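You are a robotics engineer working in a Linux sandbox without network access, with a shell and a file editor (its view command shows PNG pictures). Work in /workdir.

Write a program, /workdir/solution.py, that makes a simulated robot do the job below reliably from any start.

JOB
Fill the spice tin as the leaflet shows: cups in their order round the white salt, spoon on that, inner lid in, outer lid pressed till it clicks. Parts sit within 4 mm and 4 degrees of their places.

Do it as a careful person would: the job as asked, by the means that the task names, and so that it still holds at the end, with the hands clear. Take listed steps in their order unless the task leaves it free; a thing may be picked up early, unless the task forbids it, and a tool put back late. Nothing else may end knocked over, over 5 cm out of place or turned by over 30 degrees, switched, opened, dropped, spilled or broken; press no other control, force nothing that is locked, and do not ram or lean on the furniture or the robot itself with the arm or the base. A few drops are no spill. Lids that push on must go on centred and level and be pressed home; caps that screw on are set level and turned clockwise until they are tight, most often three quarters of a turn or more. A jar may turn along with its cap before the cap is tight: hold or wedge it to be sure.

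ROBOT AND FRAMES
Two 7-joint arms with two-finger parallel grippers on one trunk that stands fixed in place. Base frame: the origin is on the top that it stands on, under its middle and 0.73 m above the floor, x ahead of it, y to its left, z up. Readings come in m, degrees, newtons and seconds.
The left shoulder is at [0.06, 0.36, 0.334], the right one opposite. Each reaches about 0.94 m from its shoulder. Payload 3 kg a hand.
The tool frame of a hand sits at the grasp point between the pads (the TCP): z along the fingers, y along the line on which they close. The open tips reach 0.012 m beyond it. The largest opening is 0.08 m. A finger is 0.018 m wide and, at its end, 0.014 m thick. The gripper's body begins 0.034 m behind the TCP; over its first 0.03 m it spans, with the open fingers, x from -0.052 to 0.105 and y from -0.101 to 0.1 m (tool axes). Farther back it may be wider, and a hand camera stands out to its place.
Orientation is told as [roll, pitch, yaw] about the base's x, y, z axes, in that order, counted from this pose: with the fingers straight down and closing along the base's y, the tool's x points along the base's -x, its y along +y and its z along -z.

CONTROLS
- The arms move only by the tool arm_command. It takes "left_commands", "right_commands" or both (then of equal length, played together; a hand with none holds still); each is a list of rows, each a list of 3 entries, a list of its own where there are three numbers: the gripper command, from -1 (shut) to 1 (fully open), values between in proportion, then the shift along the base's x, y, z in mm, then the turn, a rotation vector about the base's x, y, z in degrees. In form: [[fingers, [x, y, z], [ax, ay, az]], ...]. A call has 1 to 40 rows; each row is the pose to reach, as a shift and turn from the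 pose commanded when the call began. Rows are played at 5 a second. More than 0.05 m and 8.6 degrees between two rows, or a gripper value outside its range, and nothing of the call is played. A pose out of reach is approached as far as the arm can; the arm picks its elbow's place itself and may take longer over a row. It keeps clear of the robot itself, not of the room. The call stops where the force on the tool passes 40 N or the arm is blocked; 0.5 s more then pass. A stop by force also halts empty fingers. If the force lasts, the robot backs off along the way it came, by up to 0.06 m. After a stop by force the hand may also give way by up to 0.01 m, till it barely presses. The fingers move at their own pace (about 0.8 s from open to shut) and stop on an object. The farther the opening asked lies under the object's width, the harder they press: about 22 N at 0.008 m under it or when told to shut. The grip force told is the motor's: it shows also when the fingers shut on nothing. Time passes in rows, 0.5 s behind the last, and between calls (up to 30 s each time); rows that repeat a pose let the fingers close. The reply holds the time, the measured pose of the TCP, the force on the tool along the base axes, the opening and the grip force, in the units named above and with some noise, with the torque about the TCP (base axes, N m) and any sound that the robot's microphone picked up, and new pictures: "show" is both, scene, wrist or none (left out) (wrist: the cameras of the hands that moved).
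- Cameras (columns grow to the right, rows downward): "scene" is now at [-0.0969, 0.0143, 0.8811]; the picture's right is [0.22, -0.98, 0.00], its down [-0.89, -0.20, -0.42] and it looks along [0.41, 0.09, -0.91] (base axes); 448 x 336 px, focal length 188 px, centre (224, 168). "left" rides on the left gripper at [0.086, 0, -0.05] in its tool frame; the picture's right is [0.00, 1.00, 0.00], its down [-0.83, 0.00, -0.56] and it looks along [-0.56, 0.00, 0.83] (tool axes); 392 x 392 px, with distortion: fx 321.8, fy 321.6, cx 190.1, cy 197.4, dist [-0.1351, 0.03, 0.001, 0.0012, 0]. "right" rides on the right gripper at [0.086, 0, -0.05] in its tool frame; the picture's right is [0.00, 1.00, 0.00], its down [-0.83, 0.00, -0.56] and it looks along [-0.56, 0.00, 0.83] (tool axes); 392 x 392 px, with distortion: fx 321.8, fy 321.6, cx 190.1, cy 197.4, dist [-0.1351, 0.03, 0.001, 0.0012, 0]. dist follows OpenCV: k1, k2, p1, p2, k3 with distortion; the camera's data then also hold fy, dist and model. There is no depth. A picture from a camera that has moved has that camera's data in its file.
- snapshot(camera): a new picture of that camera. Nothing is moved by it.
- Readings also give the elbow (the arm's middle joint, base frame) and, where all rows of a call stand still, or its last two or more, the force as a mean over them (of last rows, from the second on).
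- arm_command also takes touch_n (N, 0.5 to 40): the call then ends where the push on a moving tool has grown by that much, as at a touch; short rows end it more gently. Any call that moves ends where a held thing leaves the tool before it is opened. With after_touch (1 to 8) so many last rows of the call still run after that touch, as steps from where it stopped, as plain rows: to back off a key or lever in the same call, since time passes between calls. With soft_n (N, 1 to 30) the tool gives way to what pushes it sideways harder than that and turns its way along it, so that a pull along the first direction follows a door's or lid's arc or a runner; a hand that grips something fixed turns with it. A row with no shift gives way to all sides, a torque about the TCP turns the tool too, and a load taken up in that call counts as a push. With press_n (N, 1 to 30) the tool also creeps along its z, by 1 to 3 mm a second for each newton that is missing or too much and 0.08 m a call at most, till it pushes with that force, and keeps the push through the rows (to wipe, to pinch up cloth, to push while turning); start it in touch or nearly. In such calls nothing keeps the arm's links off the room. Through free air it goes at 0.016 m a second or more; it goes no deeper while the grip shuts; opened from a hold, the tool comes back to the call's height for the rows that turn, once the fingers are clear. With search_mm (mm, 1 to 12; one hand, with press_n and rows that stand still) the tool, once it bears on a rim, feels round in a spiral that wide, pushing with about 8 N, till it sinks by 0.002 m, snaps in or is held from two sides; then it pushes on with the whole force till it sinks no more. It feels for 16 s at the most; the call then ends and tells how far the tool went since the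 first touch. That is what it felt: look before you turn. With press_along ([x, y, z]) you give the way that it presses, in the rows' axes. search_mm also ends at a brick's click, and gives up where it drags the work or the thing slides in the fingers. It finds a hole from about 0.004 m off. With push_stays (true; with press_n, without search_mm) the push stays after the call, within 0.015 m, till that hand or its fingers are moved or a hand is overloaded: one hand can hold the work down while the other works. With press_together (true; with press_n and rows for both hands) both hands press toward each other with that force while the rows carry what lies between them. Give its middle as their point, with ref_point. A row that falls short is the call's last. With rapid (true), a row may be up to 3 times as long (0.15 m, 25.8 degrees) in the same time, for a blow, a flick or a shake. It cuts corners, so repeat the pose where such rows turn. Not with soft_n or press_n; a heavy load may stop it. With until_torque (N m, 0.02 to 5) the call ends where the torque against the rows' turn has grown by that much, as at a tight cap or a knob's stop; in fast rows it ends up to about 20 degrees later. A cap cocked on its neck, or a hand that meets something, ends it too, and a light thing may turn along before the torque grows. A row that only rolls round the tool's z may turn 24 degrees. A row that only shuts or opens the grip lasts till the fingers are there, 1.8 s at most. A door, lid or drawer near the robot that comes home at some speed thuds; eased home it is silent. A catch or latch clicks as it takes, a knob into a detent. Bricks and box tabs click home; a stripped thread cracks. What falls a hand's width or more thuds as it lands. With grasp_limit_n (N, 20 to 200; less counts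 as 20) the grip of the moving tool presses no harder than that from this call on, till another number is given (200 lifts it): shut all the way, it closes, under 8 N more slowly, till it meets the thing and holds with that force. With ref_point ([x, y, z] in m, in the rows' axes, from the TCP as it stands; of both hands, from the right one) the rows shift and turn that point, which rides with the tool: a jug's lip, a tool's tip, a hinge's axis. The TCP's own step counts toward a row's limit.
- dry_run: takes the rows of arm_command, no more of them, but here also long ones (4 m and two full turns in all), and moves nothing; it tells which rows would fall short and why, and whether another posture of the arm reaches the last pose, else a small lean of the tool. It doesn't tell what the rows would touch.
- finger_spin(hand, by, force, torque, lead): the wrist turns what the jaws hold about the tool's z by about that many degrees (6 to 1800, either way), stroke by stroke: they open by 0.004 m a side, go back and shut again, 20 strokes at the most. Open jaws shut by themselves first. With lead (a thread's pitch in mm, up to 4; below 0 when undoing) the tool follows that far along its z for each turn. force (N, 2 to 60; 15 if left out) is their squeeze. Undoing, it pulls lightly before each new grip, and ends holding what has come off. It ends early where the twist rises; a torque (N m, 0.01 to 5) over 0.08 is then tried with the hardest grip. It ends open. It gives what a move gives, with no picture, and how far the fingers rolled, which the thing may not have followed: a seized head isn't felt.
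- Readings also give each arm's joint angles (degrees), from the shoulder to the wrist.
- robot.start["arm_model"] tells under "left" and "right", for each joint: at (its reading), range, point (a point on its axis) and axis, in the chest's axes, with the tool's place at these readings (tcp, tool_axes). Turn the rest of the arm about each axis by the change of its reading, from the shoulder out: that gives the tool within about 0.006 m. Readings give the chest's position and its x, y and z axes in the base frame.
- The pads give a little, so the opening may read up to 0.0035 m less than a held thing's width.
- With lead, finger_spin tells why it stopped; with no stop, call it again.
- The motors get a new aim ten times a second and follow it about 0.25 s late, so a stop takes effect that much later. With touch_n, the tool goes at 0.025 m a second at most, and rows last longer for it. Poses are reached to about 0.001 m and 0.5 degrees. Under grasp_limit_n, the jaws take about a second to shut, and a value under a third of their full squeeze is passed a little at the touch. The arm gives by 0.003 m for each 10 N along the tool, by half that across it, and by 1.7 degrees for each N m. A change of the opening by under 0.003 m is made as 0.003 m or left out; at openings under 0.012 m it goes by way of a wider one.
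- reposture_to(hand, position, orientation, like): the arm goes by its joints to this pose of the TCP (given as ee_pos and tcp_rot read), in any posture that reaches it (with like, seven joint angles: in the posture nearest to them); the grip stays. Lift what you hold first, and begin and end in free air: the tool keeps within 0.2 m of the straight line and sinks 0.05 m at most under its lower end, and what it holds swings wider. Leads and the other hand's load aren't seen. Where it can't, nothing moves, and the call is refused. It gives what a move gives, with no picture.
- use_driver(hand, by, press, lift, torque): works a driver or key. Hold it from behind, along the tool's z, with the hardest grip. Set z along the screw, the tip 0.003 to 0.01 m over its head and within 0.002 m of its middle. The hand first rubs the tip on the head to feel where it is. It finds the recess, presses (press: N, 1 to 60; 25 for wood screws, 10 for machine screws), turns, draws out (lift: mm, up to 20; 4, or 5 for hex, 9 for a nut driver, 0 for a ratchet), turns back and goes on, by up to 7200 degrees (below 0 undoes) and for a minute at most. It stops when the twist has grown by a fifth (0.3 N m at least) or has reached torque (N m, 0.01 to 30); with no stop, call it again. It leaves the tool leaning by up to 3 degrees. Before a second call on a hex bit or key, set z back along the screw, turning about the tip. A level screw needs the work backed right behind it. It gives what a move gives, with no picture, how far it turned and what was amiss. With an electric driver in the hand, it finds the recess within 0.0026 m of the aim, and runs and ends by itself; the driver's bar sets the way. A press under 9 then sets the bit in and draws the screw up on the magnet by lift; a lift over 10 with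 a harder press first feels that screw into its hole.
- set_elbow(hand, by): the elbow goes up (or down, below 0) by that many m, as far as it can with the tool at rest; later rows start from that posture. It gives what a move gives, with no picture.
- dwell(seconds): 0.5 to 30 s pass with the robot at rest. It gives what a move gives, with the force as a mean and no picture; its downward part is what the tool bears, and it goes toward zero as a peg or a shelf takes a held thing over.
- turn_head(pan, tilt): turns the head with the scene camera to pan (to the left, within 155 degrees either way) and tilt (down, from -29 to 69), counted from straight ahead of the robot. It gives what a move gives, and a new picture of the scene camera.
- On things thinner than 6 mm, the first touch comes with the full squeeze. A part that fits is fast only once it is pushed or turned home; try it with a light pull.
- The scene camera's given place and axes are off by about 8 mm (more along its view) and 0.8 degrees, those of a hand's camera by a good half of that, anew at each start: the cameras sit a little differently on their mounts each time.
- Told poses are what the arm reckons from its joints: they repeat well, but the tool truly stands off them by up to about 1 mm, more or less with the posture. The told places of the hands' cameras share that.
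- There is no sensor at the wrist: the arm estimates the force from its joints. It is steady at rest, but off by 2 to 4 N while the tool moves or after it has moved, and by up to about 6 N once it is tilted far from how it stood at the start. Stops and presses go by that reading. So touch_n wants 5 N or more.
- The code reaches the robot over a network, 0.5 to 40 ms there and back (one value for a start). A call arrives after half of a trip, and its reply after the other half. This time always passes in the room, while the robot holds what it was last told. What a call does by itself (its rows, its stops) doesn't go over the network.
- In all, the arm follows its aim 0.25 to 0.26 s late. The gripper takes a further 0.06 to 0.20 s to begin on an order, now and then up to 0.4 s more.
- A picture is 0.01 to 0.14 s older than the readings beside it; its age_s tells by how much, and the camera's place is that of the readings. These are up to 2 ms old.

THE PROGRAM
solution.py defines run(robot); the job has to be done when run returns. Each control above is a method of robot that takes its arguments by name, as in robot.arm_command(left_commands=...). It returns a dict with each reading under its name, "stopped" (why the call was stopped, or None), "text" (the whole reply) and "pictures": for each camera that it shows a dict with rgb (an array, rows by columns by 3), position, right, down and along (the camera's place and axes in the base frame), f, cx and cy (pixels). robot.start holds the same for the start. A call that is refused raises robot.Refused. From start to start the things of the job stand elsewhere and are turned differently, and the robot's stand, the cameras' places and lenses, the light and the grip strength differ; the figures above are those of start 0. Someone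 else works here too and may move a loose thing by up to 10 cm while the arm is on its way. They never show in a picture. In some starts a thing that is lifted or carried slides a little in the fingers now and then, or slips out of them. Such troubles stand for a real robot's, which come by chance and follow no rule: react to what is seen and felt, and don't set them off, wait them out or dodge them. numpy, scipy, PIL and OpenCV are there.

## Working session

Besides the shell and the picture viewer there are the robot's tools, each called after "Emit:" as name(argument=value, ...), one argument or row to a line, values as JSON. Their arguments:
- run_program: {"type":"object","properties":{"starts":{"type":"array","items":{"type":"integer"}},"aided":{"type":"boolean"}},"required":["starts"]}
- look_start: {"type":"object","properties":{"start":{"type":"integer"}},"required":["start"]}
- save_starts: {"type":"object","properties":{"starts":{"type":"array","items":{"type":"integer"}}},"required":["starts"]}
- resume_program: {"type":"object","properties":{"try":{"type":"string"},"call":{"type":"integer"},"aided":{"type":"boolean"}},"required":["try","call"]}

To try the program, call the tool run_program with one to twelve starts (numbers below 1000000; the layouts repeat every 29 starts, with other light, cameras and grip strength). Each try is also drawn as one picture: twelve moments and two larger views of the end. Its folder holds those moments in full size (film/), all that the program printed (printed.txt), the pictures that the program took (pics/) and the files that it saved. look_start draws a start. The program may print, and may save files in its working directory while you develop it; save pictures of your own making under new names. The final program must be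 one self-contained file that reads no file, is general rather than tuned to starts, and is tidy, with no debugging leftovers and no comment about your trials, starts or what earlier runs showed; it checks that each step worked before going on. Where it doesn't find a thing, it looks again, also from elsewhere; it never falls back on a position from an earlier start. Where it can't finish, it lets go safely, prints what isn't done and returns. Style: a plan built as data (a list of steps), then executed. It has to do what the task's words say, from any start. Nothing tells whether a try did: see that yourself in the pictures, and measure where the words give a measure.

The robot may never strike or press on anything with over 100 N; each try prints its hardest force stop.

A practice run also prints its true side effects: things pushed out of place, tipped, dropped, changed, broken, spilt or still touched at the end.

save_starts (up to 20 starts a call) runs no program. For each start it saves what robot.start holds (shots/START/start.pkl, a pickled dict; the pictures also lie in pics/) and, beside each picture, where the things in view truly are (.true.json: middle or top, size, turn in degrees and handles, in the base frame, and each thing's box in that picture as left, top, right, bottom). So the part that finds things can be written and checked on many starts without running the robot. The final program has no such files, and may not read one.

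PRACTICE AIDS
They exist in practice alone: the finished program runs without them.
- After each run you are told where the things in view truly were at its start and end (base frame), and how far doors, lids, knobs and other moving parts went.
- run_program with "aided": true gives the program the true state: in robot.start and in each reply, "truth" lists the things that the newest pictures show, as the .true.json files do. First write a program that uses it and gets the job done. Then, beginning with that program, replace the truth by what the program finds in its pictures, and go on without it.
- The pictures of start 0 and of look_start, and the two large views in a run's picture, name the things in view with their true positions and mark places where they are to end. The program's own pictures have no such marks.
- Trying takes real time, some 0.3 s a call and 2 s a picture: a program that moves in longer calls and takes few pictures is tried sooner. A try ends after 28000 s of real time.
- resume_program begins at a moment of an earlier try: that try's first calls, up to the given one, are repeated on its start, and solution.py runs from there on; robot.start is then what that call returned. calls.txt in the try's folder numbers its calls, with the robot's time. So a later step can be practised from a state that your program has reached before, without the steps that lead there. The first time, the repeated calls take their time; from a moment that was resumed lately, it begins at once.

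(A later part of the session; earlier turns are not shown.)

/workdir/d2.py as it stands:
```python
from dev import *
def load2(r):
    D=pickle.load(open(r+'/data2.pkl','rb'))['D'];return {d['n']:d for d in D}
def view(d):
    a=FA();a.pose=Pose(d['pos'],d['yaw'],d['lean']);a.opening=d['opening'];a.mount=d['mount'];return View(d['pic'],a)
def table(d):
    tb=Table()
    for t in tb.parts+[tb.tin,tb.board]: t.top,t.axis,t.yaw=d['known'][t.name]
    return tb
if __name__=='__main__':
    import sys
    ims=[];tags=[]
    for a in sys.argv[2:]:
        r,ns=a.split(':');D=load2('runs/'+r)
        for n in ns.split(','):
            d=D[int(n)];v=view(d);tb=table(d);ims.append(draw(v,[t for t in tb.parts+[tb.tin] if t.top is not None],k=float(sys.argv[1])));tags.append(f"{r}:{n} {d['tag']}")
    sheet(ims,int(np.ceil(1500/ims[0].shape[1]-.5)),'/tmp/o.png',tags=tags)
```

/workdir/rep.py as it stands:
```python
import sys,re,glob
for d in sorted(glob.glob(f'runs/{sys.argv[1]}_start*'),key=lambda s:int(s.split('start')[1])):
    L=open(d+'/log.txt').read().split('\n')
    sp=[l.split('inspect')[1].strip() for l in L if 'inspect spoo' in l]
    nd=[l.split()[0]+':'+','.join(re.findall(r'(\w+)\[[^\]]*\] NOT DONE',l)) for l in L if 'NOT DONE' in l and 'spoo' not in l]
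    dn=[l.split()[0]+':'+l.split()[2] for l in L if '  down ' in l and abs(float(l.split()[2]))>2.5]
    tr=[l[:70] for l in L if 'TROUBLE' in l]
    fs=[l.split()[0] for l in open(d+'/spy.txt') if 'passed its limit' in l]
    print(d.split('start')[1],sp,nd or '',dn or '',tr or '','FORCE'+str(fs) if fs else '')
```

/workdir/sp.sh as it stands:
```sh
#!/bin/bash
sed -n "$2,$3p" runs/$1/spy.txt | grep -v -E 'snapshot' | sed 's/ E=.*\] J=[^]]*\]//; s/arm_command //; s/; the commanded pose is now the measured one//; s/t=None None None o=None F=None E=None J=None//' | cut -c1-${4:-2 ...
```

Emit:
run_program(
  starts=[95,97,99,100,101,102,103,104,105,106,107,108],
)

```text
start 95: the program ran to its end; ended at 739 s after 462 calls; force stops 0; side effects: none; picture: runs/056_start95/film.png
truly, at the start (base frame, m): spice tin middle [0.346, 0.08, 0.047], turned -90.0 degrees; salt cup middle [0.473, 0.492, 0.025], turned -165.0 degrees; turmeric cup middle [0.147, 0.255, 0.027], turned 64.0 degrees; nigella cup middle [0.51, 0.398, 0.031], turned -94.0 degrees; chilli cup middle [0.382, 0.234, 0.031], turned 117.0 degrees; fennel cup middle [0.187, 0.342, 0.031], turned 3.0 degrees; rock salt cup middle [0.203, 0.155, 0.031], turned 175.0 degrees; cumin cup middle [0.377, 0.327, 0.031], turned -161.0 degrees; inner lid middle [0.443, -0.112, 0.023], turned -90.0 degrees; glass-topped lid middle [0.216, -0.144, 0.031], turned -169.0 degrees; red towel middle [0.271, 0.578, 0.025], its own corners [[0.364, 0.506, 0.001], [0.257, 0.598, 0.001], [0.221, 0.512, 0.001], [0.352, 0.622, 0.001]], 21% lying open
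truly, at the end (base frame, m): spice tin middle [0.347, 0.08, 0.047], turned -90.0 degrees; salt cup middle [0.349, 0.079, 0.035], turned 141.0 degrees; turmeric cup middle [0.405, 0.08, 0.035], turned 130.0 degrees; nigella cup middle [0.377, 0.032, 0.035], turned -158.0 degrees; chilli cup middle [0.319, 0.031, 0.035], turned 63.0 degrees; fennel cup middle [0.291, 0.08, 0.035], turned 55.0 degrees; rock salt cup middle [0.32, 0.129, 0.035], turned 95.0 degrees; cumin cup middle [0.375, 0.128, 0.035], turned 85.0 degrees; spice spoon middle [0.349, 0.081, 0.041], turned -91.0 degrees; inner lid middle [0.349, 0.08, 0.065], turned -83.0 degrees; glass-topped lid middle [0.347, 0.08, 0.091], turned -141.0 degrees; red towel middle [0.271, 0.578, 0.025], its own corners [[0.364, 0.506, 0.001], [0.257, 0.598, 0.001], [0.221, 0.512, 0.001], [0.352, 0.622, 0.001]], 21% lying open
Trouble: the hand did not get to the rock salt
The tin is filled and closed.

start 97: the program ran to its end; ended at 738 s after 474 calls; force stops 0; side effects: none; picture: runs/056_start97/film.png
truly, at the start (base frame, m): spice tin middle [0.31, -0.107, 0.047], turned 174.0 degrees; salt cup middle [0.431, 0.2, 0.031], turned -90.0 degrees; turmeric cup middle [0.254, 0.118, 0.031], turned 127.0 degrees; nigella cup middle [0.427, 0.111, 0.031], turned 107.0 degrees; chilli cup middle [0.473, 0.023, 0.031], turned -86.0 degrees; fennel cup middle [0.528, 0.191, 0.031], turned -171.0 degrees; rock salt cup middle [0.446, 0.288, 0.026], turned 170.0 degrees; cumin cup middle [0.148, 0.106, 0.027], turned 42.0 degrees; inner lid middle [0.443, -0.312, 0.023], turned -90.0 degrees; glass-topped lid middle [0.251, -0.434, 0.031], turned 90.0 degrees; spice tin leaflet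 middle [0.652, -0.096, 0.133], turned -90.0 degrees; teal styling board middle [0.351, -0.12, 0.006], turned -90.0 degrees; red towel middle [0.271, 0.378, 0.025], its own corners [[0.364, 0.306, 0.001], [0.257, 0.398, 0.001], [0.221, 0.312, 0.001], [0.352, 0.422, 0.001]], 21% lying open
truly, at the end (base frame, m): spice tin middle [0.31, -0.107, 0.047], turned 174.0 degrees; salt cup middle [0.311, -0.107, 0.035], turned -127.0 degrees; turmeric cup middle [0.367, -0.107, 0.035], turned 179.0 degrees; nigella cup middle [0.339, -0.156, 0.035], turned 81.0 degrees; chilli cup middle [0.282, -0.156, 0.035], turned 178.0 degrees; fennel cup middle [0.254, -0.107, 0.035], turned -148.0 degrees; rock salt cup middle [0.282, -0.057, 0.035], turned 134.0 degrees; cumin cup middle [0.339, -0.057, 0.035], turned -11.0 degrees; spice spoon middle [0.311, -0.104, 0.041], turned -89.0 degrees; inner lid middle [0.31, -0.107, 0.065], turned -52.0 degrees; glass-topped lid middle [0.31, -0.107, 0.091], turned 155.0 degrees; red towel middle [0.271, 0.378, 0.025], its own corners [[0.364, 0.306, 0.001], [0.257, 0.398, 0.001], [0.221, 0.312, 0.001], [0.352, 0.422, 0.001]], 21% lying open
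Trouble: the fennel is not where it was
Trouble: the salt is not where it was
The tin is filled and closed.

start 99: the program ran to its end; ended at 601 s after 372 calls; force stops 0; side effects: none; picture: runs/056_start99/film.png
truly, at the start (base frame, m): spice tin middle [0.341, -0.119, 0.047], turned -90.0 degrees; salt cup middle [0.488, 0.164, 0.031], turned 15.0 degrees; turmeric cup middle [0.208, -0.088, 0.031], turned 11.0 degrees; nigella cup middle [0.351, 0.192, 0.031], turned -70.0 degrees; chilli cup middle [0.406, 0.078, 0.031], turned 43.0 degrees; fennel cup middle [0.206, 0.027, 0.031], turned -121.0 degrees; rock salt cup middle [0.456, 0.288, 0.026], turned 4.0 degrees; cumin cup middle [0.158, 0.166, 0.031], turned -10.0 degrees; inner lid middle [0.438, -0.31, 0.023], turned -90.0 degrees; glass-topped lid middle [0.234, -0.323, 0.031], turned -174.0 degrees; spice tin leaflet middle [0.646, -0.12, 0.133], turned -90.0 degrees; teal styling board middle [0.346, -0.119, 0.006], turned -90.0 degrees
truly, at the end (base frame, m): spice tin middle [0.341, -0.119, 0.047], turned -90.0 degrees; salt cup middle [0.343, -0.119, 0.035], turned -19.0 degrees; turmeric cup middle [0.399, -0.118, 0.035], turned 37.0 degrees; nigella cup middle [0.371, -0.168, 0.035], turned -100.0 degrees; chilli cup middle [0.315, -0.167, 0.035], turned -25.0 degrees; fennel cup middle [0.287, -0.119, 0.035], turned -56.0 degrees; rock salt cup middle [0.312, -0.07, 0.035], turned -20.0 degrees; cumin cup middle [0.371, -0.07, 0.035], turned -68.0 degrees; spice spoon middle [0.343, -0.117, 0.041], turned -89.0 degrees; inner lid middle [0.342, -0.119, 0.065], turned -89.0 degrees; glass-topped lid middle [0.341, -0.119, 0.091], turned -130.0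 degrees; red towel middle [0.271, 0.378, 0.025], its own corners [[0.364, 0.306, 0.001], [0.257, 0.398, 0.001], [0.221, 0.312, 0.001], [0.352, 0.422, 0.001]], 21% lying open
The tin is filled and closed.

start 100: the program ran to its end; ended at 806 s after 511 calls; force stops 0; side effects: none; picture: runs/056_start100/film.png
truly, at the start (base frame, m): spice tin middle [0.346, 0.08, 0.047], turned -90.0 degrees; salt cup middle [0.186, 0.341, 0.031], turned 112.0 degrees; turmeric cup middle [0.147, 0.121, 0.027], turned -43.0 degrees; nigella cup middle [0.455, 0.435, 0.031], turned -41.0 degrees; chilli cup middle [0.346, 0.224, 0.031], turned 87.0 degrees; fennel cup middle [0.213, 0.237, 0.031], turned -177.0 degrees; rock salt cup middle [0.455, 0.32, 0.031], turned 62.0 degrees; cumin cup middle [0.282, 0.31, 0.031], turned -6.0 degrees; spice spoon middle [0.251, 0.405, 0.025], turned -90.0 degrees; inner lid middle [0.433, -0.144, 0.023], turned 75.0 degrees; glass-topped lid middle [0.203, -0.164, 0.031], turned 1.0 degrees; spoon rest middle [0.251, 0.405, 0.016], turned -90.0 degrees; red towel middle [0.271, 0.578, 0.025], its own corners [[0.364, 0.506, 0.001], [0.257, 0.598, 0.001], [0.221, 0.512, 0.001], [0.352, 0.622, 0.001]], 21% lying open
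truly, at the end (base frame, m): spice tin middle [0.346, 0.08, 0.047], turned -90.0 degrees; salt cup middle [0.346, 0.079, 0.035], turned 123.0 degrees; turmeric cup middle [0.403, 0.081, 0.035], turned -128.0 degrees; nigella cup middle [0.374, 0.031, 0.035], turned -112.0 degrees; chilli cup middle [0.317, 0.031, 0.035], turned 38.0 degrees; fennel cup middle [0.29, 0.081, 0.035], turned -93.0 degrees; rock salt cup middle [0.317, 0.129, 0.035], turned 8.0 degrees; cumin cup middle [0.373, 0.129, 0.035], turned -138.0 degrees; spice spoon middle [0.346, 0.082, 0.041], turned -90.0 degrees; inner lid middle [0.346, 0.08, 0.065], turned 84.0 degrees; glass-topped lid middle [0.346, 0.08, 0.091], turned 31.0 degrees; red towel middle [0.271, 0.578, 0.025], its own corners [[0.364, 0.506, 0.001], [0.257, 0.598, 0.001], [0.221, 0.512, 0.001], [0.352, 0.622, 0.001]], 21% lying open
Trouble: the left arm did not get through: stopped in row 20 (left hand): the held thing left the tool; the commanded pose is now the measured one
Trouble: the cumin is not where it was
The tin is filled and closed.

start 101: the program ran to its end; ended at 715 s after 448 calls; force stops 0; side effects: none; picture: runs/056_start101/film.png
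truly, at the start (base frame, m): spice tin middle [0.353, 0.042, 0.047], turned -173.0 degrees; salt cup middle [0.515, 0.329, 0.031], turned 127.0 degrees; turmeric cup middle [0.448, 0.434, 0.027], turned -38.0 degrees; nigella cup middle [0.167, 0.214, 0.031], turned 177.0 degrees; chilli cup middle [0.382, 0.228, 0.031], turned 42.0 degrees; fennel cup middle [0.198, 0.11, 0.031], turned -110.0 degrees; rock salt cup middle [0.382, 0.322, 0.031], turned -77.0 degrees; cumin cup middle [0.175, 0.297, 0.031], turned 93.0 degrees; inner lid middle [0.443, -0.162, 0.023], turned -90.0 degrees; glass-topped lid middle [0.2, -0.182, 0.031], turned -100.0 degrees; red towel middle [0.271, 0.528, 0.025], its own corners [[0.364, 0.456, 0.001], [0.257, 0.548, 0.001], [0.221, 0.462, 0.001], [0.352, 0.572, 0.001]], 21% lying open
truly, at the end (base frame, m): spice tin middle [0.353, 0.042, 0.047], turned -173.0 degrees; salt cup middle [0.354, 0.042, 0.035], turned 85.0 degrees; turmeric cup middle [0.411, 0.042, 0.035], turned -102.0 degrees; nigella cup middle [0.382, -0.007, 0.035], turned 159.0 degrees; chilli cup middle [0.326, -0.007, 0.035], turned -26.0 degrees; fennel cup middle [0.298, 0.042, 0.035], turned -89.0 degrees; rock salt cup middle [0.326, 0.09, 0.035], turned -128.0 degrees; cumin cup middle [0.382, 0.09, 0.035], turned -1.0 degrees; spice spoon middle [0.354, 0.043, 0.041], turned -90.0 degrees; inner lid middle [0.355, 0.042, 0.065], turned -80.0 degrees; glass-topped lid middle [0.353, 0.042, 0.091], turned -72.0 degrees; red towel middle [0.271, 0.528, 0.025], its own corners [[0.364, 0.456, 0.001], [0.257, 0.548, 0.001], [0.221, 0.462, 0.001], [0.352, 0.572, 0.001]], 21% lying open
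Trouble: the inner lid is not where it was
The tin is filled and closed.

start 102: the program ran to its end; ended at 736 s after 452 calls; force stops 0; side effects: none; picture: runs/056_start102/film.png
truly, at the start (base frame, m): spice tin middle [0.34, -0.011, 0.047], turned -89.0 degrees; salt cup middle [0.163, 0.281, 0.031], turned -75.0 degrees; turmeric cup middle [0.143, 0.041, 0.028], turned 11.0 degrees; nigella cup middle [0.337, 0.256, 0.031], turned 162.0 degrees; chilli cup middle [0.332, 0.146, 0.031], turned -159.0 degrees; fennel cup middle [0.162, 0.136, 0.031], turned -148.0 degrees; rock salt cup middle [0.479, 0.229, 0.031], turned 20.0 degrees; cumin cup middle [0.444, 0.396, 0.026], turned -90.0 degrees; inner lid middle [0.439, -0.202, 0.023], turned -89.0 degrees; glass-topped lid middle [0.263, -0.297, 0.031], turned -89.0 degrees; spice tin leaflet middle [0.646, -0.02, 0.133], turned -90.0 degrees; red towel middle [0.271, 0.478, 0.025], its own corners [[0.364, 0.406, 0.001], [0.257, 0.498, 0.001], [0.221, 0.412, 0.001], [0.352, 0.522, 0.001]], 21% lying open
truly, at the end (base frame, m): spice tin middle [0.341, -0.011, 0.047], turned -89.0 degrees; salt cup middle [0.342, -0.01, 0.035], turned -91.0 degrees; turmeric cup middle [0.398, -0.01, 0.035], turned 21.0 degrees; nigella cup middle [0.37, -0.06, 0.035], turned 123.0 degrees; chilli cup middle [0.314, -0.06, 0.035], turned 133.0 degrees; fennel cup middle [0.286, -0.01, 0.035], turned -98.0 degrees; rock salt cup middle [0.313, 0.038, 0.035], turned -26.0 degrees; cumin cup middle [0.369, 0.039, 0.035], turned 148.0 degrees; spice spoon middle [0.342, -0.009, 0.041], turned -90.0 degrees; inner lid middle [0.342, -0.011, 0.065], turned -86.0 degrees; glass-topped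 lid middle [0.341, -0.011, 0.091], turned -69.0 degrees; red towel middle [0.271, 0.478, 0.025], its own corners [[0.364, 0.406, 0.001], [0.257, 0.498, 0.001], [0.221, 0.412, 0.001], [0.352, 0.522, 0.001]], 21% lying open
Trouble: the rock salt is not where it was
The tin is filled and closed.

start 103: the program ran to its end; ended at 636 s after 391 calls; force stops 0; side effects: none; picture: runs/056_start103/film.png
truly, at the start (base frame, m): spice tin middle [0.333, -0.139, 0.047], turned -91.0 degrees; salt cup middle [0.221, 0.108, 0.031], turned -105.0 degrees; turmeric cup middle [0.139, -0.025, 0.028], turned 49.0 degrees; nigella cup middle [0.353, 0.208, 0.031], turned -104.0 degrees; chilli cup middle [0.448, 0.051, 0.031], turned 175.0 degrees; fennel cup middle [0.161, -0.155, 0.031], turned 29.0 degrees; rock salt cup middle [0.475, 0.266, 0.026], turned 155.0 degrees; cumin cup middle [0.494, 0.151, 0.031], turned 126.0 degrees; spice spoon middle [0.243, 0.187, 0.025], turned -91.0 degrees; inner lid middle [0.426, -0.333, 0.023], turned -91.0 degrees; glass-topped lid middle [0.218, -0.515, 0.029], turned 84.0 degrees; spice tin leaflet middle [0.646, -0.12, 0.133], turned -90.0 degrees; red towel middle [0.271, 0.378, 0.025], its own corners [[0.364, 0.306, 0.001], [0.257, 0.398, 0.001], [0.221, 0.312, 0.001], [0.351, 0.423, 0.001]], 21% lying open; teal styling board middle [0.338, -0.139, 0.006], turned -91.0 degrees
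truly, at the end (base frame, m): spice tin middle [0.333, -0.139, 0.047], turned -91.0 degrees; salt cup middle [0.334, -0.14, 0.035], turned -109.0 degrees; turmeric cup middle [0.39, -0.14, 0.035], turned 94.0 degrees; nigella cup middle [0.362, -0.188, 0.035], turned -136.0 degrees; chilli cup middle [0.306, -0.188, 0.035], turned 95.0 degrees; fennel cup middle [0.277, -0.139, 0.035], turned 64.0 degrees; rock salt cup middle [0.305, -0.091, 0.035], turned 135.0 degrees; cumin cup middle [0.362, -0.09, 0.035], turned 31.0 degrees; spice spoon middle [0.334, -0.137, 0.041], turned -90.0 degrees; inner lid middle [0.334, -0.138, 0.065], turned -57.0 degrees; glass-topped lid middle [0.333, -0.139, 0.091], turned 119.0 degrees; red towel middle [0.271, 0.378, 0.025], its own corners [[0.364, 0.306, 0.001], [0.257, 0.398, 0.001], [0.221, 0.312, 0.001], [0.351, 0.423, 0.001]], 21% lying open
The tin is filled and closed.

start 104: the program ran to its end; ended at 712 s after 439 calls; force stops 0; side effects: none; picture: runs/056_start104/film.png
truly, at the start (base frame, m): spice tin middle [0.337, 0.047, 0.047], turned -91.0 degrees; salt cup middle [0.143, 0.238, 0.027], turned -54.0 degrees; turmeric cup middle [0.265, 0.206, 0.031], turned -89.0 degrees; nigella cup middle [0.187, 0.338, 0.031], turned 5.0 degrees; chilli cup middle [0.368, 0.184, 0.031], turned 122.0 degrees; fennel cup middle [0.246, 0.283, 0.031], turned -91.0 degrees; rock salt cup middle [0.385, 0.287, 0.031], turned -125.0 degrees; cumin cup middle [0.18, 0.156, 0.031], turned 97.0 degrees; inner lid middle [0.431, -0.147, 0.023], turned -91.0 degrees; glass-topped lid middle [0.252, -0.237, 0.031], turned -91.0 degrees; red towel middle [0.271, 0.528, 0.025], its own corners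 [[0.364, 0.456, 0.001], [0.257, 0.548, 0.001], [0.221, 0.462, 0.001], [0.352, 0.572, 0.001]], 21% lying open; spice tin leaflet middle [0.646, 0.03, 0.133], turned -90.0 degrees
truly, at the end (base frame, m): spice tin middle [0.339, 0.047, 0.047], turned -91.0 degrees; salt cup middle [0.34, 0.046, 0.035], turned -30.0 degrees; turmeric cup middle [0.395, 0.047, 0.035], turned -41.0 degrees; nigella cup middle [0.368, -0.001, 0.035], turned 15.0 degrees; chilli cup middle [0.313, -0.001, 0.035], turned 75.0 degrees; fennel cup middle [0.283, 0.047, 0.035], turned -24.0 degrees; rock salt cup middle [0.311, 0.098, 0.035], turned -174.0 degrees; cumin cup middle [0.368, 0.096, 0.035], turned -8.0 degrees; spice spoon middle [0.341, 0.048, 0.041], turned -91.0 degrees; inner lid middle [0.341, 0.047, 0.065], turned -86.0 degrees; glass-topped lid middle [0.339, 0.047, 0.091], turned -67.0 degrees; red towel middle [0.271, 0.528, 0.025], its own corners [[0.364, 0.456, 0.001], [0.257, 0.548, 0.001], [0.221, 0.462, 0.001], [0.352, 0.572, 0.001]], 21% lying open
The tin is filled and closed.

start 105: the program ran to its end; ended at 690 s after 431 calls; force stops 0; side effects: none; picture: runs/056_start105/film.png
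truly, at the start (base frame, m): spice tin middle [0.335, 0.064, 0.047], turned -91.0 degrees; salt cup middle [0.425, 0.425, 0.031], turned -92.0 degrees; turmeric cup middle [0.16, 0.056, 0.031], turned 145.0 degrees; nigella cup middle [0.328, 0.409, 0.031], turned 76.0 degrees; chilli cup middle [0.468, 0.109, 0.031], turned 0.0 degrees; fennel cup middle [0.52, 0.366, 0.031], turned 130.0 degrees; rock salt cup middle [0.256, 0.26, 0.031], turned -119.0 degrees; cumin cup middle [0.176, 0.299, 0.031], turned -73.0 degrees; inner lid middle [0.428, -0.131, 0.023], turned -91.0 degrees; glass-topped lid middle [0.217, -0.201, 0.031], turned -167.0 degrees; red towel middle [0.271, 0.578, 0.025], its own corners [[0.364, 0.506, 0.001], [0.257, 0.598, 0.001], [0.221, 0.512, 0.001], [0.352, 0.622, 0.001]], 21% lying open; spice tin leaflet middle [0.646, 0.08, 0.133], turned -90.0 degrees
truly, at the end (base frame, m): spice tin middle [0.336, 0.064, 0.047], turned -91.0 degrees; salt cup middle [0.336, 0.064, 0.035], turned -149.0 degrees; turmeric cup middle [0.392, 0.064, 0.035], turned 171.0 degrees; nigella cup middle [0.364, 0.015, 0.035], turned 5.0 degrees; chilli cup middle [0.307, 0.015, 0.035], turned -113.0 degrees; fennel cup middle [0.28, 0.064, 0.035], turned 129.0 degrees; rock salt cup middle [0.308, 0.113, 0.035], turned -152.0 degrees; cumin cup middle [0.363, 0.112, 0.035], turned 109.0 degrees; spice spoon middle [0.336, 0.066, 0.041], turned -90.0 degrees; inner lid middle [0.336, 0.064, 0.065], turned -85.0 degrees; glass-topped lid middle [0.336, 0.064, 0.091], turned -140.0 degrees; red towel middle [0.271, 0.578, 0.025], its own corners [[0.364, 0.506, 0.001], [0.257, 0.598, 0.001], [0.221, 0.512, 0.001], [0.352, 0.622, 0.001]], 21% lying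 open
Trouble: the chilli is not where it was
The tin is filled and closed.

start 106: the program ran to its end; ended at 711 s after 447 calls; force stops 0; side effects: none; picture: runs/056_start106/film.png
truly, at the start (base frame, m): spice tin middle [0.44, -0.009, 0.047], turned 91.0 degrees; salt cup middle [0.427, 0.316, 0.031], turned -91.0 degrees; turmeric cup middle [0.183, 0.11, 0.031], turned 69.0 degrees; nigella cup middle [0.323, 0.323, 0.031], turned 159.0 degrees; chilli cup middle [0.411, 0.146, 0.031], turned -164.0 degrees; fennel cup middle [0.192, 0.23, 0.031], turned -161.0 degrees; rock salt cup middle [0.214, -0.016, 0.031], turned 161.0 degrees; cumin cup middle [0.503, 0.338, 0.031], turned -95.0 degrees; spice spoon middle [0.247, 0.323, 0.025], turned -91.0 degrees; inner lid middle [0.434, -0.196, 0.023], turned -91.0 degrees; glass-topped lid middle [0.256, -0.287, 0.031], turned -91.0 degrees; spice tin leaflet middle [0.646, -0.02, 0.133], turned -90.0 degrees; teal styling board middle [0.344, -0.003, 0.006], turned -91.0 degrees
truly, at the end (base frame, m): spice tin middle [0.44, -0.008, 0.047], turned 91.0 degrees; salt cup middle [0.44, -0.009, 0.035], turned -130.0 degrees; turmeric cup middle [0.497, -0.008, 0.035], turned 133.0 degrees; nigella cup middle [0.469, -0.057, 0.035], turned 93.0 degrees; chilli cup middle [0.411, -0.058, 0.035], turned 123.0 degrees; fennel cup middle [0.385, -0.008, 0.035], turned -161.0 degrees; rock salt cup middle [0.412, 0.041, 0.035], turned 169.0 degrees; cumin cup middle [0.468, 0.04, 0.035], turned 148.0 degrees; spice spoon middle [0.439, -0.006, 0.041], turned -91.0 degrees; inner lid middle [0.44, -0.008, 0.065], turned -79.0 degrees; glass-topped lid middle [0.44,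 -0.008, 0.091], turned -68.0 degrees; red towel middle [0.271, 0.478, 0.025], its own corners [[0.364, 0.406, 0.001], [0.257, 0.498, 0.001], [0.221, 0.412, 0.001], [0.352, 0.522, 0.001]], 21% lying open; spoon rest middle [0.247, 0.323, 0.016], turned -91.0 degrees
Trouble: the nigella is not where it was
The tin is filled and closed.

start 107: the program ran to its end; ended at 744 s after 464 calls; force stops 0; side effects: none; picture: runs/056_start107/film.png
truly, at the start (base frame, m): spice tin middle [0.408, -0.097, 0.047], turned -2.0 degrees; salt cup middle [0.149, 0.172, 0.028], turned -79.0 degrees; turmeric cup middle [0.145, 0.018, 0.027], turned 150.0 degrees; nigella cup middle [0.432, 0.284, 0.027], turned -66.0 degrees; chilli cup middle [0.352, 0.099, 0.031], turned 54.0 degrees; fennel cup middle [0.425, 0.193, 0.031], turned -103.0 degrees; rock salt cup middle [0.509, 0.188, 0.031], turned 146.0 degrees; cumin cup middle [0.204, -0.071, 0.031], turned -41.0 degrees; inner lid middle [0.438, -0.311, 0.023], turned -91.0 degrees; glass-topped lid middle [0.26, -0.402, 0.031], turned -91.0 degrees; spice tin leaflet middle [0.646, -0.12, 0.133], turned -90.0 degrees; teal styling board middle [0.347, -0.118, 0.006], turned -91.0 degrees
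truly, at the end (base frame, m): spice tin middle [0.408, -0.096, 0.047], turned -2.0 degrees; salt cup middle [0.407, -0.098, 0.035], turned 169.0 degrees; turmeric cup middle [0.465, -0.096, 0.035], turned -160.0 degrees; nigella cup middle [0.437, -0.146, 0.035], turned -124.0 degrees; chilli cup middle [0.379, -0.146, 0.035], turned -23.0 degrees; fennel cup middle [0.352, -0.096, 0.035], turned -77.0 degrees; rock salt cup middle [0.38, -0.049, 0.035], turned 107.0 degrees; cumin cup middle [0.436, -0.049, 0.035], turned -105.0 degrees; spice spoon middle [0.407, -0.096, 0.041], turned -92.0 degrees; inner lid middle [0.408, -0.098, 0.065], turned -83.0 degrees; glass-topped lid middle [0.408, -0.096, 0.091], turned -58.0 degrees; red towel middle [0.271, 0.378, 0.025], its own corners [[0.364, 0.306, 0.001], [0.257, 0.398, 0.001], [0.221, 0.312, 0.001], [0.351, 0.423, 0.001]], 21% lying open
Trouble: the outer lid is not where it was
The tin is filled and closed.

start 108: the program ran to its end; ended at 846 s after 554 calls; force stops 0; side effects: none; picture: runs/056_start108/film.png
truly, at the start (base frame, m): spice tin middle [0.346, 0.03, 0.047], turned -90.0 degrees; salt cup middle [0.188, 0.344, 0.031], turned -78.0 degrees; turmeric cup middle [0.501, 0.282, 0.031], turned -98.0 degrees; nigella cup middle [0.299, 0.183, 0.031], turned 136.0 degrees; chilli cup middle [0.409, 0.188, 0.031], turned 166.0 degrees; fennel cup middle [0.147, 0.166, 0.027], turned 120.0 degrees; rock salt cup middle [0.431, 0.265, 0.031], turned -90.0 degrees; cumin cup middle [0.312, 0.373, 0.031], turned -147.0 degrees; spice spoon middle [0.251, 0.355, 0.025], turned -90.0 degrees; inner lid middle [0.443, -0.162, 0.023], turned -90.0 degrees; glass-topped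 lid middle [0.203, -0.216, 0.031], turned -88.0 degrees; red towel middle [0.271, 0.528, 0.025], its own corners [[0.364, 0.456, 0.001], [0.257, 0.548, 0.001], [0.221, 0.462, 0.001], [0.352, 0.572, 0.001]], 21% lying open; spice tin leaflet middle [0.646, 0.03, 0.133], turned -90.0 degrees
truly, at the end (base frame, m): spice tin middle [0.346, 0.03, 0.047], turned -90.0 degrees; salt cup middle [0.345, 0.03, 0.035], turned -119.0 degrees; turmeric cup middle [0.404, 0.029, 0.035], turned -92.0 degrees; nigella cup middle [0.377, -0.019, 0.035], turned 110.0 degrees; chilli cup middle [0.319, -0.019, 0.035], turned 118.0 degrees; fennel cup middle [0.29, 0.031, 0.035], turned 139.0 degrees; rock salt cup middle [0.318, 0.078, 0.035], turned -135.0 degrees; cumin cup middle [0.374, 0.079, 0.035], turned 90.0 degrees; spice spoon middle [0.345, 0.032, 0.041], turned -90.0 degrees; inner lid middle [0.347, 0.03, 0.065], turned -83.0 degrees; glass-topped lid middle [0.346, 0.03, 0.091], turned -79.0 degrees; red towel middle [0.271, 0.528, 0.025], its own corners [[0.364, 0.456, 0.001], [0.257, 0.548, 0.001], [0.221, 0.462, 0.001], [0.352, 0.572, 0.001]], 21% lying open; spoon rest middle [0.251, 0.355, 0.016], turned -90.0 degrees
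Trouble: the turmeric is not where it was
Trouble: the inner lid does not go down into its place
The tin is filled and closed.
```

```bash
cd /workdir; python3 rep.py 056 | cut -c1-400; grep -B7 -A2 TROUBLE runs/056_start95/log.txt | cut -c1-160; grep -B7 -A16 TROUBLE runs/056_start97/log.txt | grep -v "^[0-9]*     [nctrsio][iuhopn]" | cut -c1-160;  grep -B5 -A2 TROUBLE runs/056_start100/log.txt | cut -c1-160
```

```text
95 []   ['220 TROUBLE the hand did not get to the rock salt'] 
97 []   ['149 TROUBLE the fennel is not where it was', '359 TROUBLE the salt is not where it was'] 
99 []    
100 []   ['247 TROUBLE the left arm did not get through: stopped in row 20 (left ', '327 TROUBLE the cumin is not where it was'] 
101 []   ['349 TROUBLE the inner lid is not where it was'] 
102 []   ['241 TROUBLE the rock salt is not where it was'] 
103 []    
104 []    
105 []   ['148 TROUBLE the chilli is not where it was'] 
106 []   ['143 TROUBLE the nigella is not where it was'] 
107 []   ['371 TROUBLE the outer lid is not where it was'] 
108 []  ['397:5.4', '400:5.4', '403:5.3', '406:5.3', '409:5.3', '412:5.2', '415:5.6', '418:5.3', '421:5.2', '424:5.2', '427:5.3', '430:5.3', '433:5.4'] ['52 TROUBLE the turmeric is not where it was', '433 TROUBLE the inner lid does not go down into its place'] 
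190   sight cumin [377.5, 327.1, 50.0] t0@0 [-0.6 -2.5  0. ]
192   sight cumin [375.9, 326.6, 50.0] t0@0 [-1.6 -0.5  0. ]
202   down 0.2 o 0.0192
210   inspect salt[0.  0.2] nige[1.2 1.1] chil[ 0.3 -0.2] fenn[ 0.3 -0.1] cumi[-1.  -1.1]
214 TAKE rock salt left yaw -55 lean 11 size (0.048, 0.058)
216   sight rock salt [203.2, 155.5, 50.0] t0@0 [-1.2 -1.1  0. ]
218   sight rock salt [202.7, 155.6, 50.0] t0@0 [-0.5  0.1  0. ]
220 TROUBLE the hand did not get to the rock salt
227 SURVEY
264   tin left [347.2, 80.6, 82.0] t0@0 [ 1.7 -3.  -6.5 -0.1  0.3  0.1]
123   sight chilli [473.0, 22.5, 50.0] t0@0 [ 0.1 -2.4  0. ]
125   sight chilli [472.1, 22.1, 50.0] t0@0 [-0.9 -0.4  0. ]
135   down 0.1 o 0.0193
143   inspect salt[-0.6  0.3] turm[-0.3  0.1] nige[-0.4  0.8] chil[0.1 0.6]
145 TAKE fennel left yaw -20 lean 0 size (0.017, 0.021)
147   sight fennel [528.0, 190.4, 50.0] t0@0 [ 0.7 -2.6  0. ]
149   sight fennel None 
149 TROUBLE the fennel is not where it was
154 SURVEY
192   tin left [310.6, -107.1, 82.0] t0@0 [ 0.6  3.  -6.2 -0.3  0.7  0.1]
195     board [351.9, -117.7, 12.0] t0@0
195     salt [310.4, -107.4, 54.0] t0@0
195     fennel [458.0, 201.3, 50.0] t0@0
198 TAKE fennel left yaw -22 lean 0 size (0.017, 0.021)
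200   sight fennel [458.3, 199.2, 50.0] t0@0 [ 0.4 -2.1  0. ]
--
342   slide -1.0
345   down -0.3 o 0.0071
353   inspect salt[ 0.8 -0.5] turm[ 0.4 -0.4] nige[0.  0.4] chil[0.4 0.3] fenn[0.8 0.1] rock[0.4 0.8] cumi[0.4 0.4] spoo[1.5 2.9]90.1 NOT DONE
353 TRIM
355 TAKE salt left yaw -62 lean 0 size (0.017, 0.021)
357   sight salt [311.9, -109.5, 54.0] t0@0 [ 0.5 -2.   0. ]
359   sight salt None 
359 TROUBLE the salt is not where it was
364 SURVEY
401   tin left [310.7, -107.1, 82.0] t0@0 [ 1.2  2.4 -5.4 -0.4  0.5  0.3]
404     board [351.6, -118.2, 12.0] t0@0
404     salt [311.1, -107.3, 54.0] t0@0
404     fennel [254.7, -106.9, 54.0] t0@0
407 TAKE inner lid right yaw 7 lean 0 size (0.017, 0.025)
427   tin right [309.5, -108.2, 82.0] t0@0 [-0.1 -1.3  9.8  0.   0.7 -0.8]
222   down 0.0 o 0.0532
228   sight cumin [405.3, 298.0, 50.0] t0@0 [ 0.3 -0.1  0. ]
236 TAKE salt left yaw -8 lean 56 size (0.048, 0.058)
238   sight salt [185.2, 341.1, 50.0] t0@0 [ 0.5 -0.6  0. ]
240   sight salt [185.2, 340.7, 50.0] t0@0 [-0.1 -0.4  0. ]
247 TROUBLE the left arm did not get through: stopped in row 20 (left hand): the held thing left the tool; the commanded pose is now the measured one
255 SURVEY
293   tin left [346.2, 80.9, 82.0] t0@0 [ 0.1 -4.2 -3.3 -0.3  0.8 -0.4]
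--
313   down 0.3 o 0.0193
321   inspect salt[-1.5  0.5] turm[-0.3  1.4] nige[-0.9  0.1] chil[-0.8 -0.5] fenn[0.4 0.2] rock[-1.2 -0.7]
323 TAKE cumin left yaw -10 lean 0 size (0.017, 0.021)
325   sight cumin [405.2, 298.3, 50.0] t0@0 [-0.9 -0.1  0. ]
327   sight cumin None 
327 TROUBLE the cumin is not where it was
332 SURVEY
370   tin left [346.5, 81.0, 82.0] t0@0 [ 0.1 -3.4 -3.3 -0.1  0.8 -0.5]
```

```bash
cd /workdir; ./sp.sh 056_start95 214 227 330; python3 d2.py 1.2 056_start97:357,359; cp /tmp/o.png /tmp/o1.png; grep -A16 "^264" runs/056_start95/log.txt | cut -c1-150;  ./sp.sh 056_start100 240 256 330; grep -A14 "^293" runs/056_start100/log.txt | cut -c1-150
```

```text
214 dry_run left {}  every row is in reach
215 left {} t=353.4 [0.2137, 0.1432, 0.1305] [0.0, 11.0, -54.7] o=0.0718 F=[0.5, 0.9, 0.9] 
217 left {'touch_n': 6} t=355.8 [0.2083, 0.1497, 0.0864] [0.0, 11.1, -54.7] o=0.0718 F=[0.8, 0.7, 0.9] 
219 left {'touch_n': 6} t=360.5 [0.2028, 0.1556, 0.0511] [0.0, 11.0, -54.7] o=0.0718 F=[0.0, 0.9, 0.4] left hand out of reach, approached as far as the arm can: row 21 (row 21: the arm would meet the robot's body; short by 0.004 m and 0.0 degrees)
220 left {'touch_n': 6} t=361.4 [0.2028, 0.1556, 0.0511] [0.0, 11.0, -54.7] o=0.0718 F=[0.2, 0.9, 0.5] left hand out of reach, approached as far as the arm can: row 2 (row 2: the arm would meet the robot's body; short by 0.004 m and 0.0 degrees)
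221 dry_run left {}  left hand would fall short: row 1 (row 1: joint 4 at its end (1 is at the shoulder); short by 0.008 m and 0.0 degrees; another posture of the arm reaches the last pose)
222 dry_run left {}  every row is in reach
223 left {} t=362.7 [0.2073, 0.1489, 0.0926] [-0.1, 17.0, -54.9] o=0.0718 F=[0.0, 0.9, 1.7] 
224 dry_run left {}  left hand would fall short: row 1 (row 1: joint 1 at its end (1 is at the shoulder); short by 0.008 m and 0.0 degrees; another posture of the arm reaches the last pose)
225 dry_run left {}  every row is in reach
226 left {} t=364.5 [0.2497, 0.0896, 0.1817] [0.1, 23.2, -54.7] o=0.0718 F=[-0.7, 0.1, -0.7] 
227 reposture_to left {'hand': 'left', 'position': [0.24912148119707425, 0.08939883614656274, 0.2], 'orientation': [0, 0, np.float64(-55.054823536585516)], 'like': [np.float64(55.054823536585516), 40.7, 0, 148.9, 0, 73.4, 0]} t=368.2 [0.2488, 0.0894, 0.2] [-0.2, 0.0, -55.1] o=0.0718 F=[0.4, -0.8, 0.0] 
264   tin left [347.2, 80.6, 82.0] t0@0 [ 1.7 -3.  -6.5 -0.1  0.3  0.1]
267     board [352.8, 81.7, 12.0] t0@0
267     tin [347.2, 80.6, 82.0] t0@0
267     salt [348.4, 80.8, 54.0] t0@0
267     turmeric [141.5, 256.5, 45.1] t21@-173
267     nigella [376.5, 33.0, 54.0] t0@0
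267     chilli [319.2, 32.0, 54.0] t0@0
267     fennel [291.4, 81.1, 54.0] t0@0
267     rock salt [204.4, 156.3, 50.0] t0@0
267     cumin [374.7, 128.3, 54.0] t0@0
267     spoon [253.3, 405.1, 30.0] t0@0 yaw 90.6
267     inner lid [444.2, -110.8, 33.0] t0@0
267     outer lid [217.4, -143.7, 49.0] t0@0
273 TAKE rock salt left yaw -55 lean 11 size (0.048, 0.058)
275   sight rock salt [203.5, 155.8, 50.0] t0@0 [-1.  -0.5  0. ]
277   sight rock salt [203.4, 155.7, 50.0] t0@0 [-0.  -0.2  0. ]
285   down 0.1 o 0.0524
241 left {'touch_n': 6} t=386.1 [0.1844, 0.3406, 0.0483] [0.7, 55.9, -7.9] o=0.072 F=[1.4, -0.6, -1.5] 
242 left {} t=387.8 [0.1846, 0.3406, 0.0483] [0.7, 55.9, -7.9] o=0.0532 F=[1.5, -0.7, -1.3] 
243 left {} t=388.5 [0.1846, 0.3406, 0.0483] [0.7, 55.9, -7.9] o=0.0532 F=[1.5, -0.7, -1.3] 
244 left {} t=389.6 [0.1902, 0.3399, 0.0508] [0.7, 55.9, -7.9] o=0.0532 F=[0.9, -1.4, -2.2] 
245 dry_run left {}  every row is in reach
246 left {} t=390.8 [0.2144, 0.3368, 0.0951] [0.4, 56.1, -8.1] o=0.0532 F=[0.6, -2.7, -2.7] 
247 left {} t=395.4 [0.4325, 0.4096, 0.0785] [1.0, 56.0, 53.3] o=0.002 F=[-1.0, -2.7, -0.5] stopped in row 20 (left hand): the held thing left the tool
248 left {} t=397.5 [0.4323, 0.4094, 0.0784] [1.1, 56.0, 53.4] o=0.0683 F=[-0.8, -2.7, -0.7] 
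249 left {} t=398.2 [0.4323, 0.4094, 0.0784] [1.1, 56.0, 53.4] o=0.0683 F=[-0.7, -2.8, -0.7] 
250 left {} t=399.6 [0.4321, 0.4098, 0.0907] [1.1, 56.0, 53.4] o=0.0683 F=[0.2, -1.0, -1.4] 
251 dry_run left {}  every row is in reach
252 left {} t=400.9 [0.4695, 0.4574, 0.1316] [1.1, 56.0, 53.4] o=0.0683 F=[-0.9, -0.6, -0.4] 
253 dry_run left {}  every row is in reach
254 left {} t=402.0 [0.4697, 0.4576, 0.1817] [1.1, 55.9, 53.5] o=0.0683 F=[-1.6, -1.0, -0.1] 
255 reposture_to left {'hand': 'left', 'position': [0.46968409435608616, 0.4573544756650256, 0.2], 'orientation': [0, 0, np.float64(13.367433705323176)], 'like': [np.float64(-13.367433705323176), 21.6, 0, 116.4, 0, 94.5, 0]} t=404.3 [0.4701, 0.4568, 0.1996] [0.1, 0.1, 13.5] o=0.0683 F=[-0.3, 0.3, 0.1] 
256 dry_run left {}  every row is in reach
293   tin left [346.2, 80.9, 82.0] t0@0 [ 0.1 -4.2 -3.3 -0.3  0.8 -0.4]
296     board [355.8, 78.1, 12.0] t0@0
296     tin [346.2, 80.9, 82.0] t0@0
296     salt [432.1, 410.0, 50.0] t0@0
296     turmeric [402.4, 81.9, 54.0] t0@0
296     nigella [373.8, 31.4, 54.0] t0@0
296     chilli [317.5, 31.0, 54.0] t0@0
296     fennel [290.4, 80.5, 54.0] t0@0
296     rock salt [317.2, 128.5, 54.0] t0@0
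296     cumin [406.1, 298.4, 50.0] t0@0
296     spoon [251.7, 404.9, 30.0] t0@0 yaw 90.7
296     inner lid [435.4, -145.0, 33.0] t0@0
296     outer lid [202.9, -167.8, 49.0] t0@0
299 TAKE salt left yaw 8 lean 0 size (0.017, 0.021)
301   sight salt [431.4, 410.0, 50.0] t0@0 [-0.7 -0.1  0. ]
```

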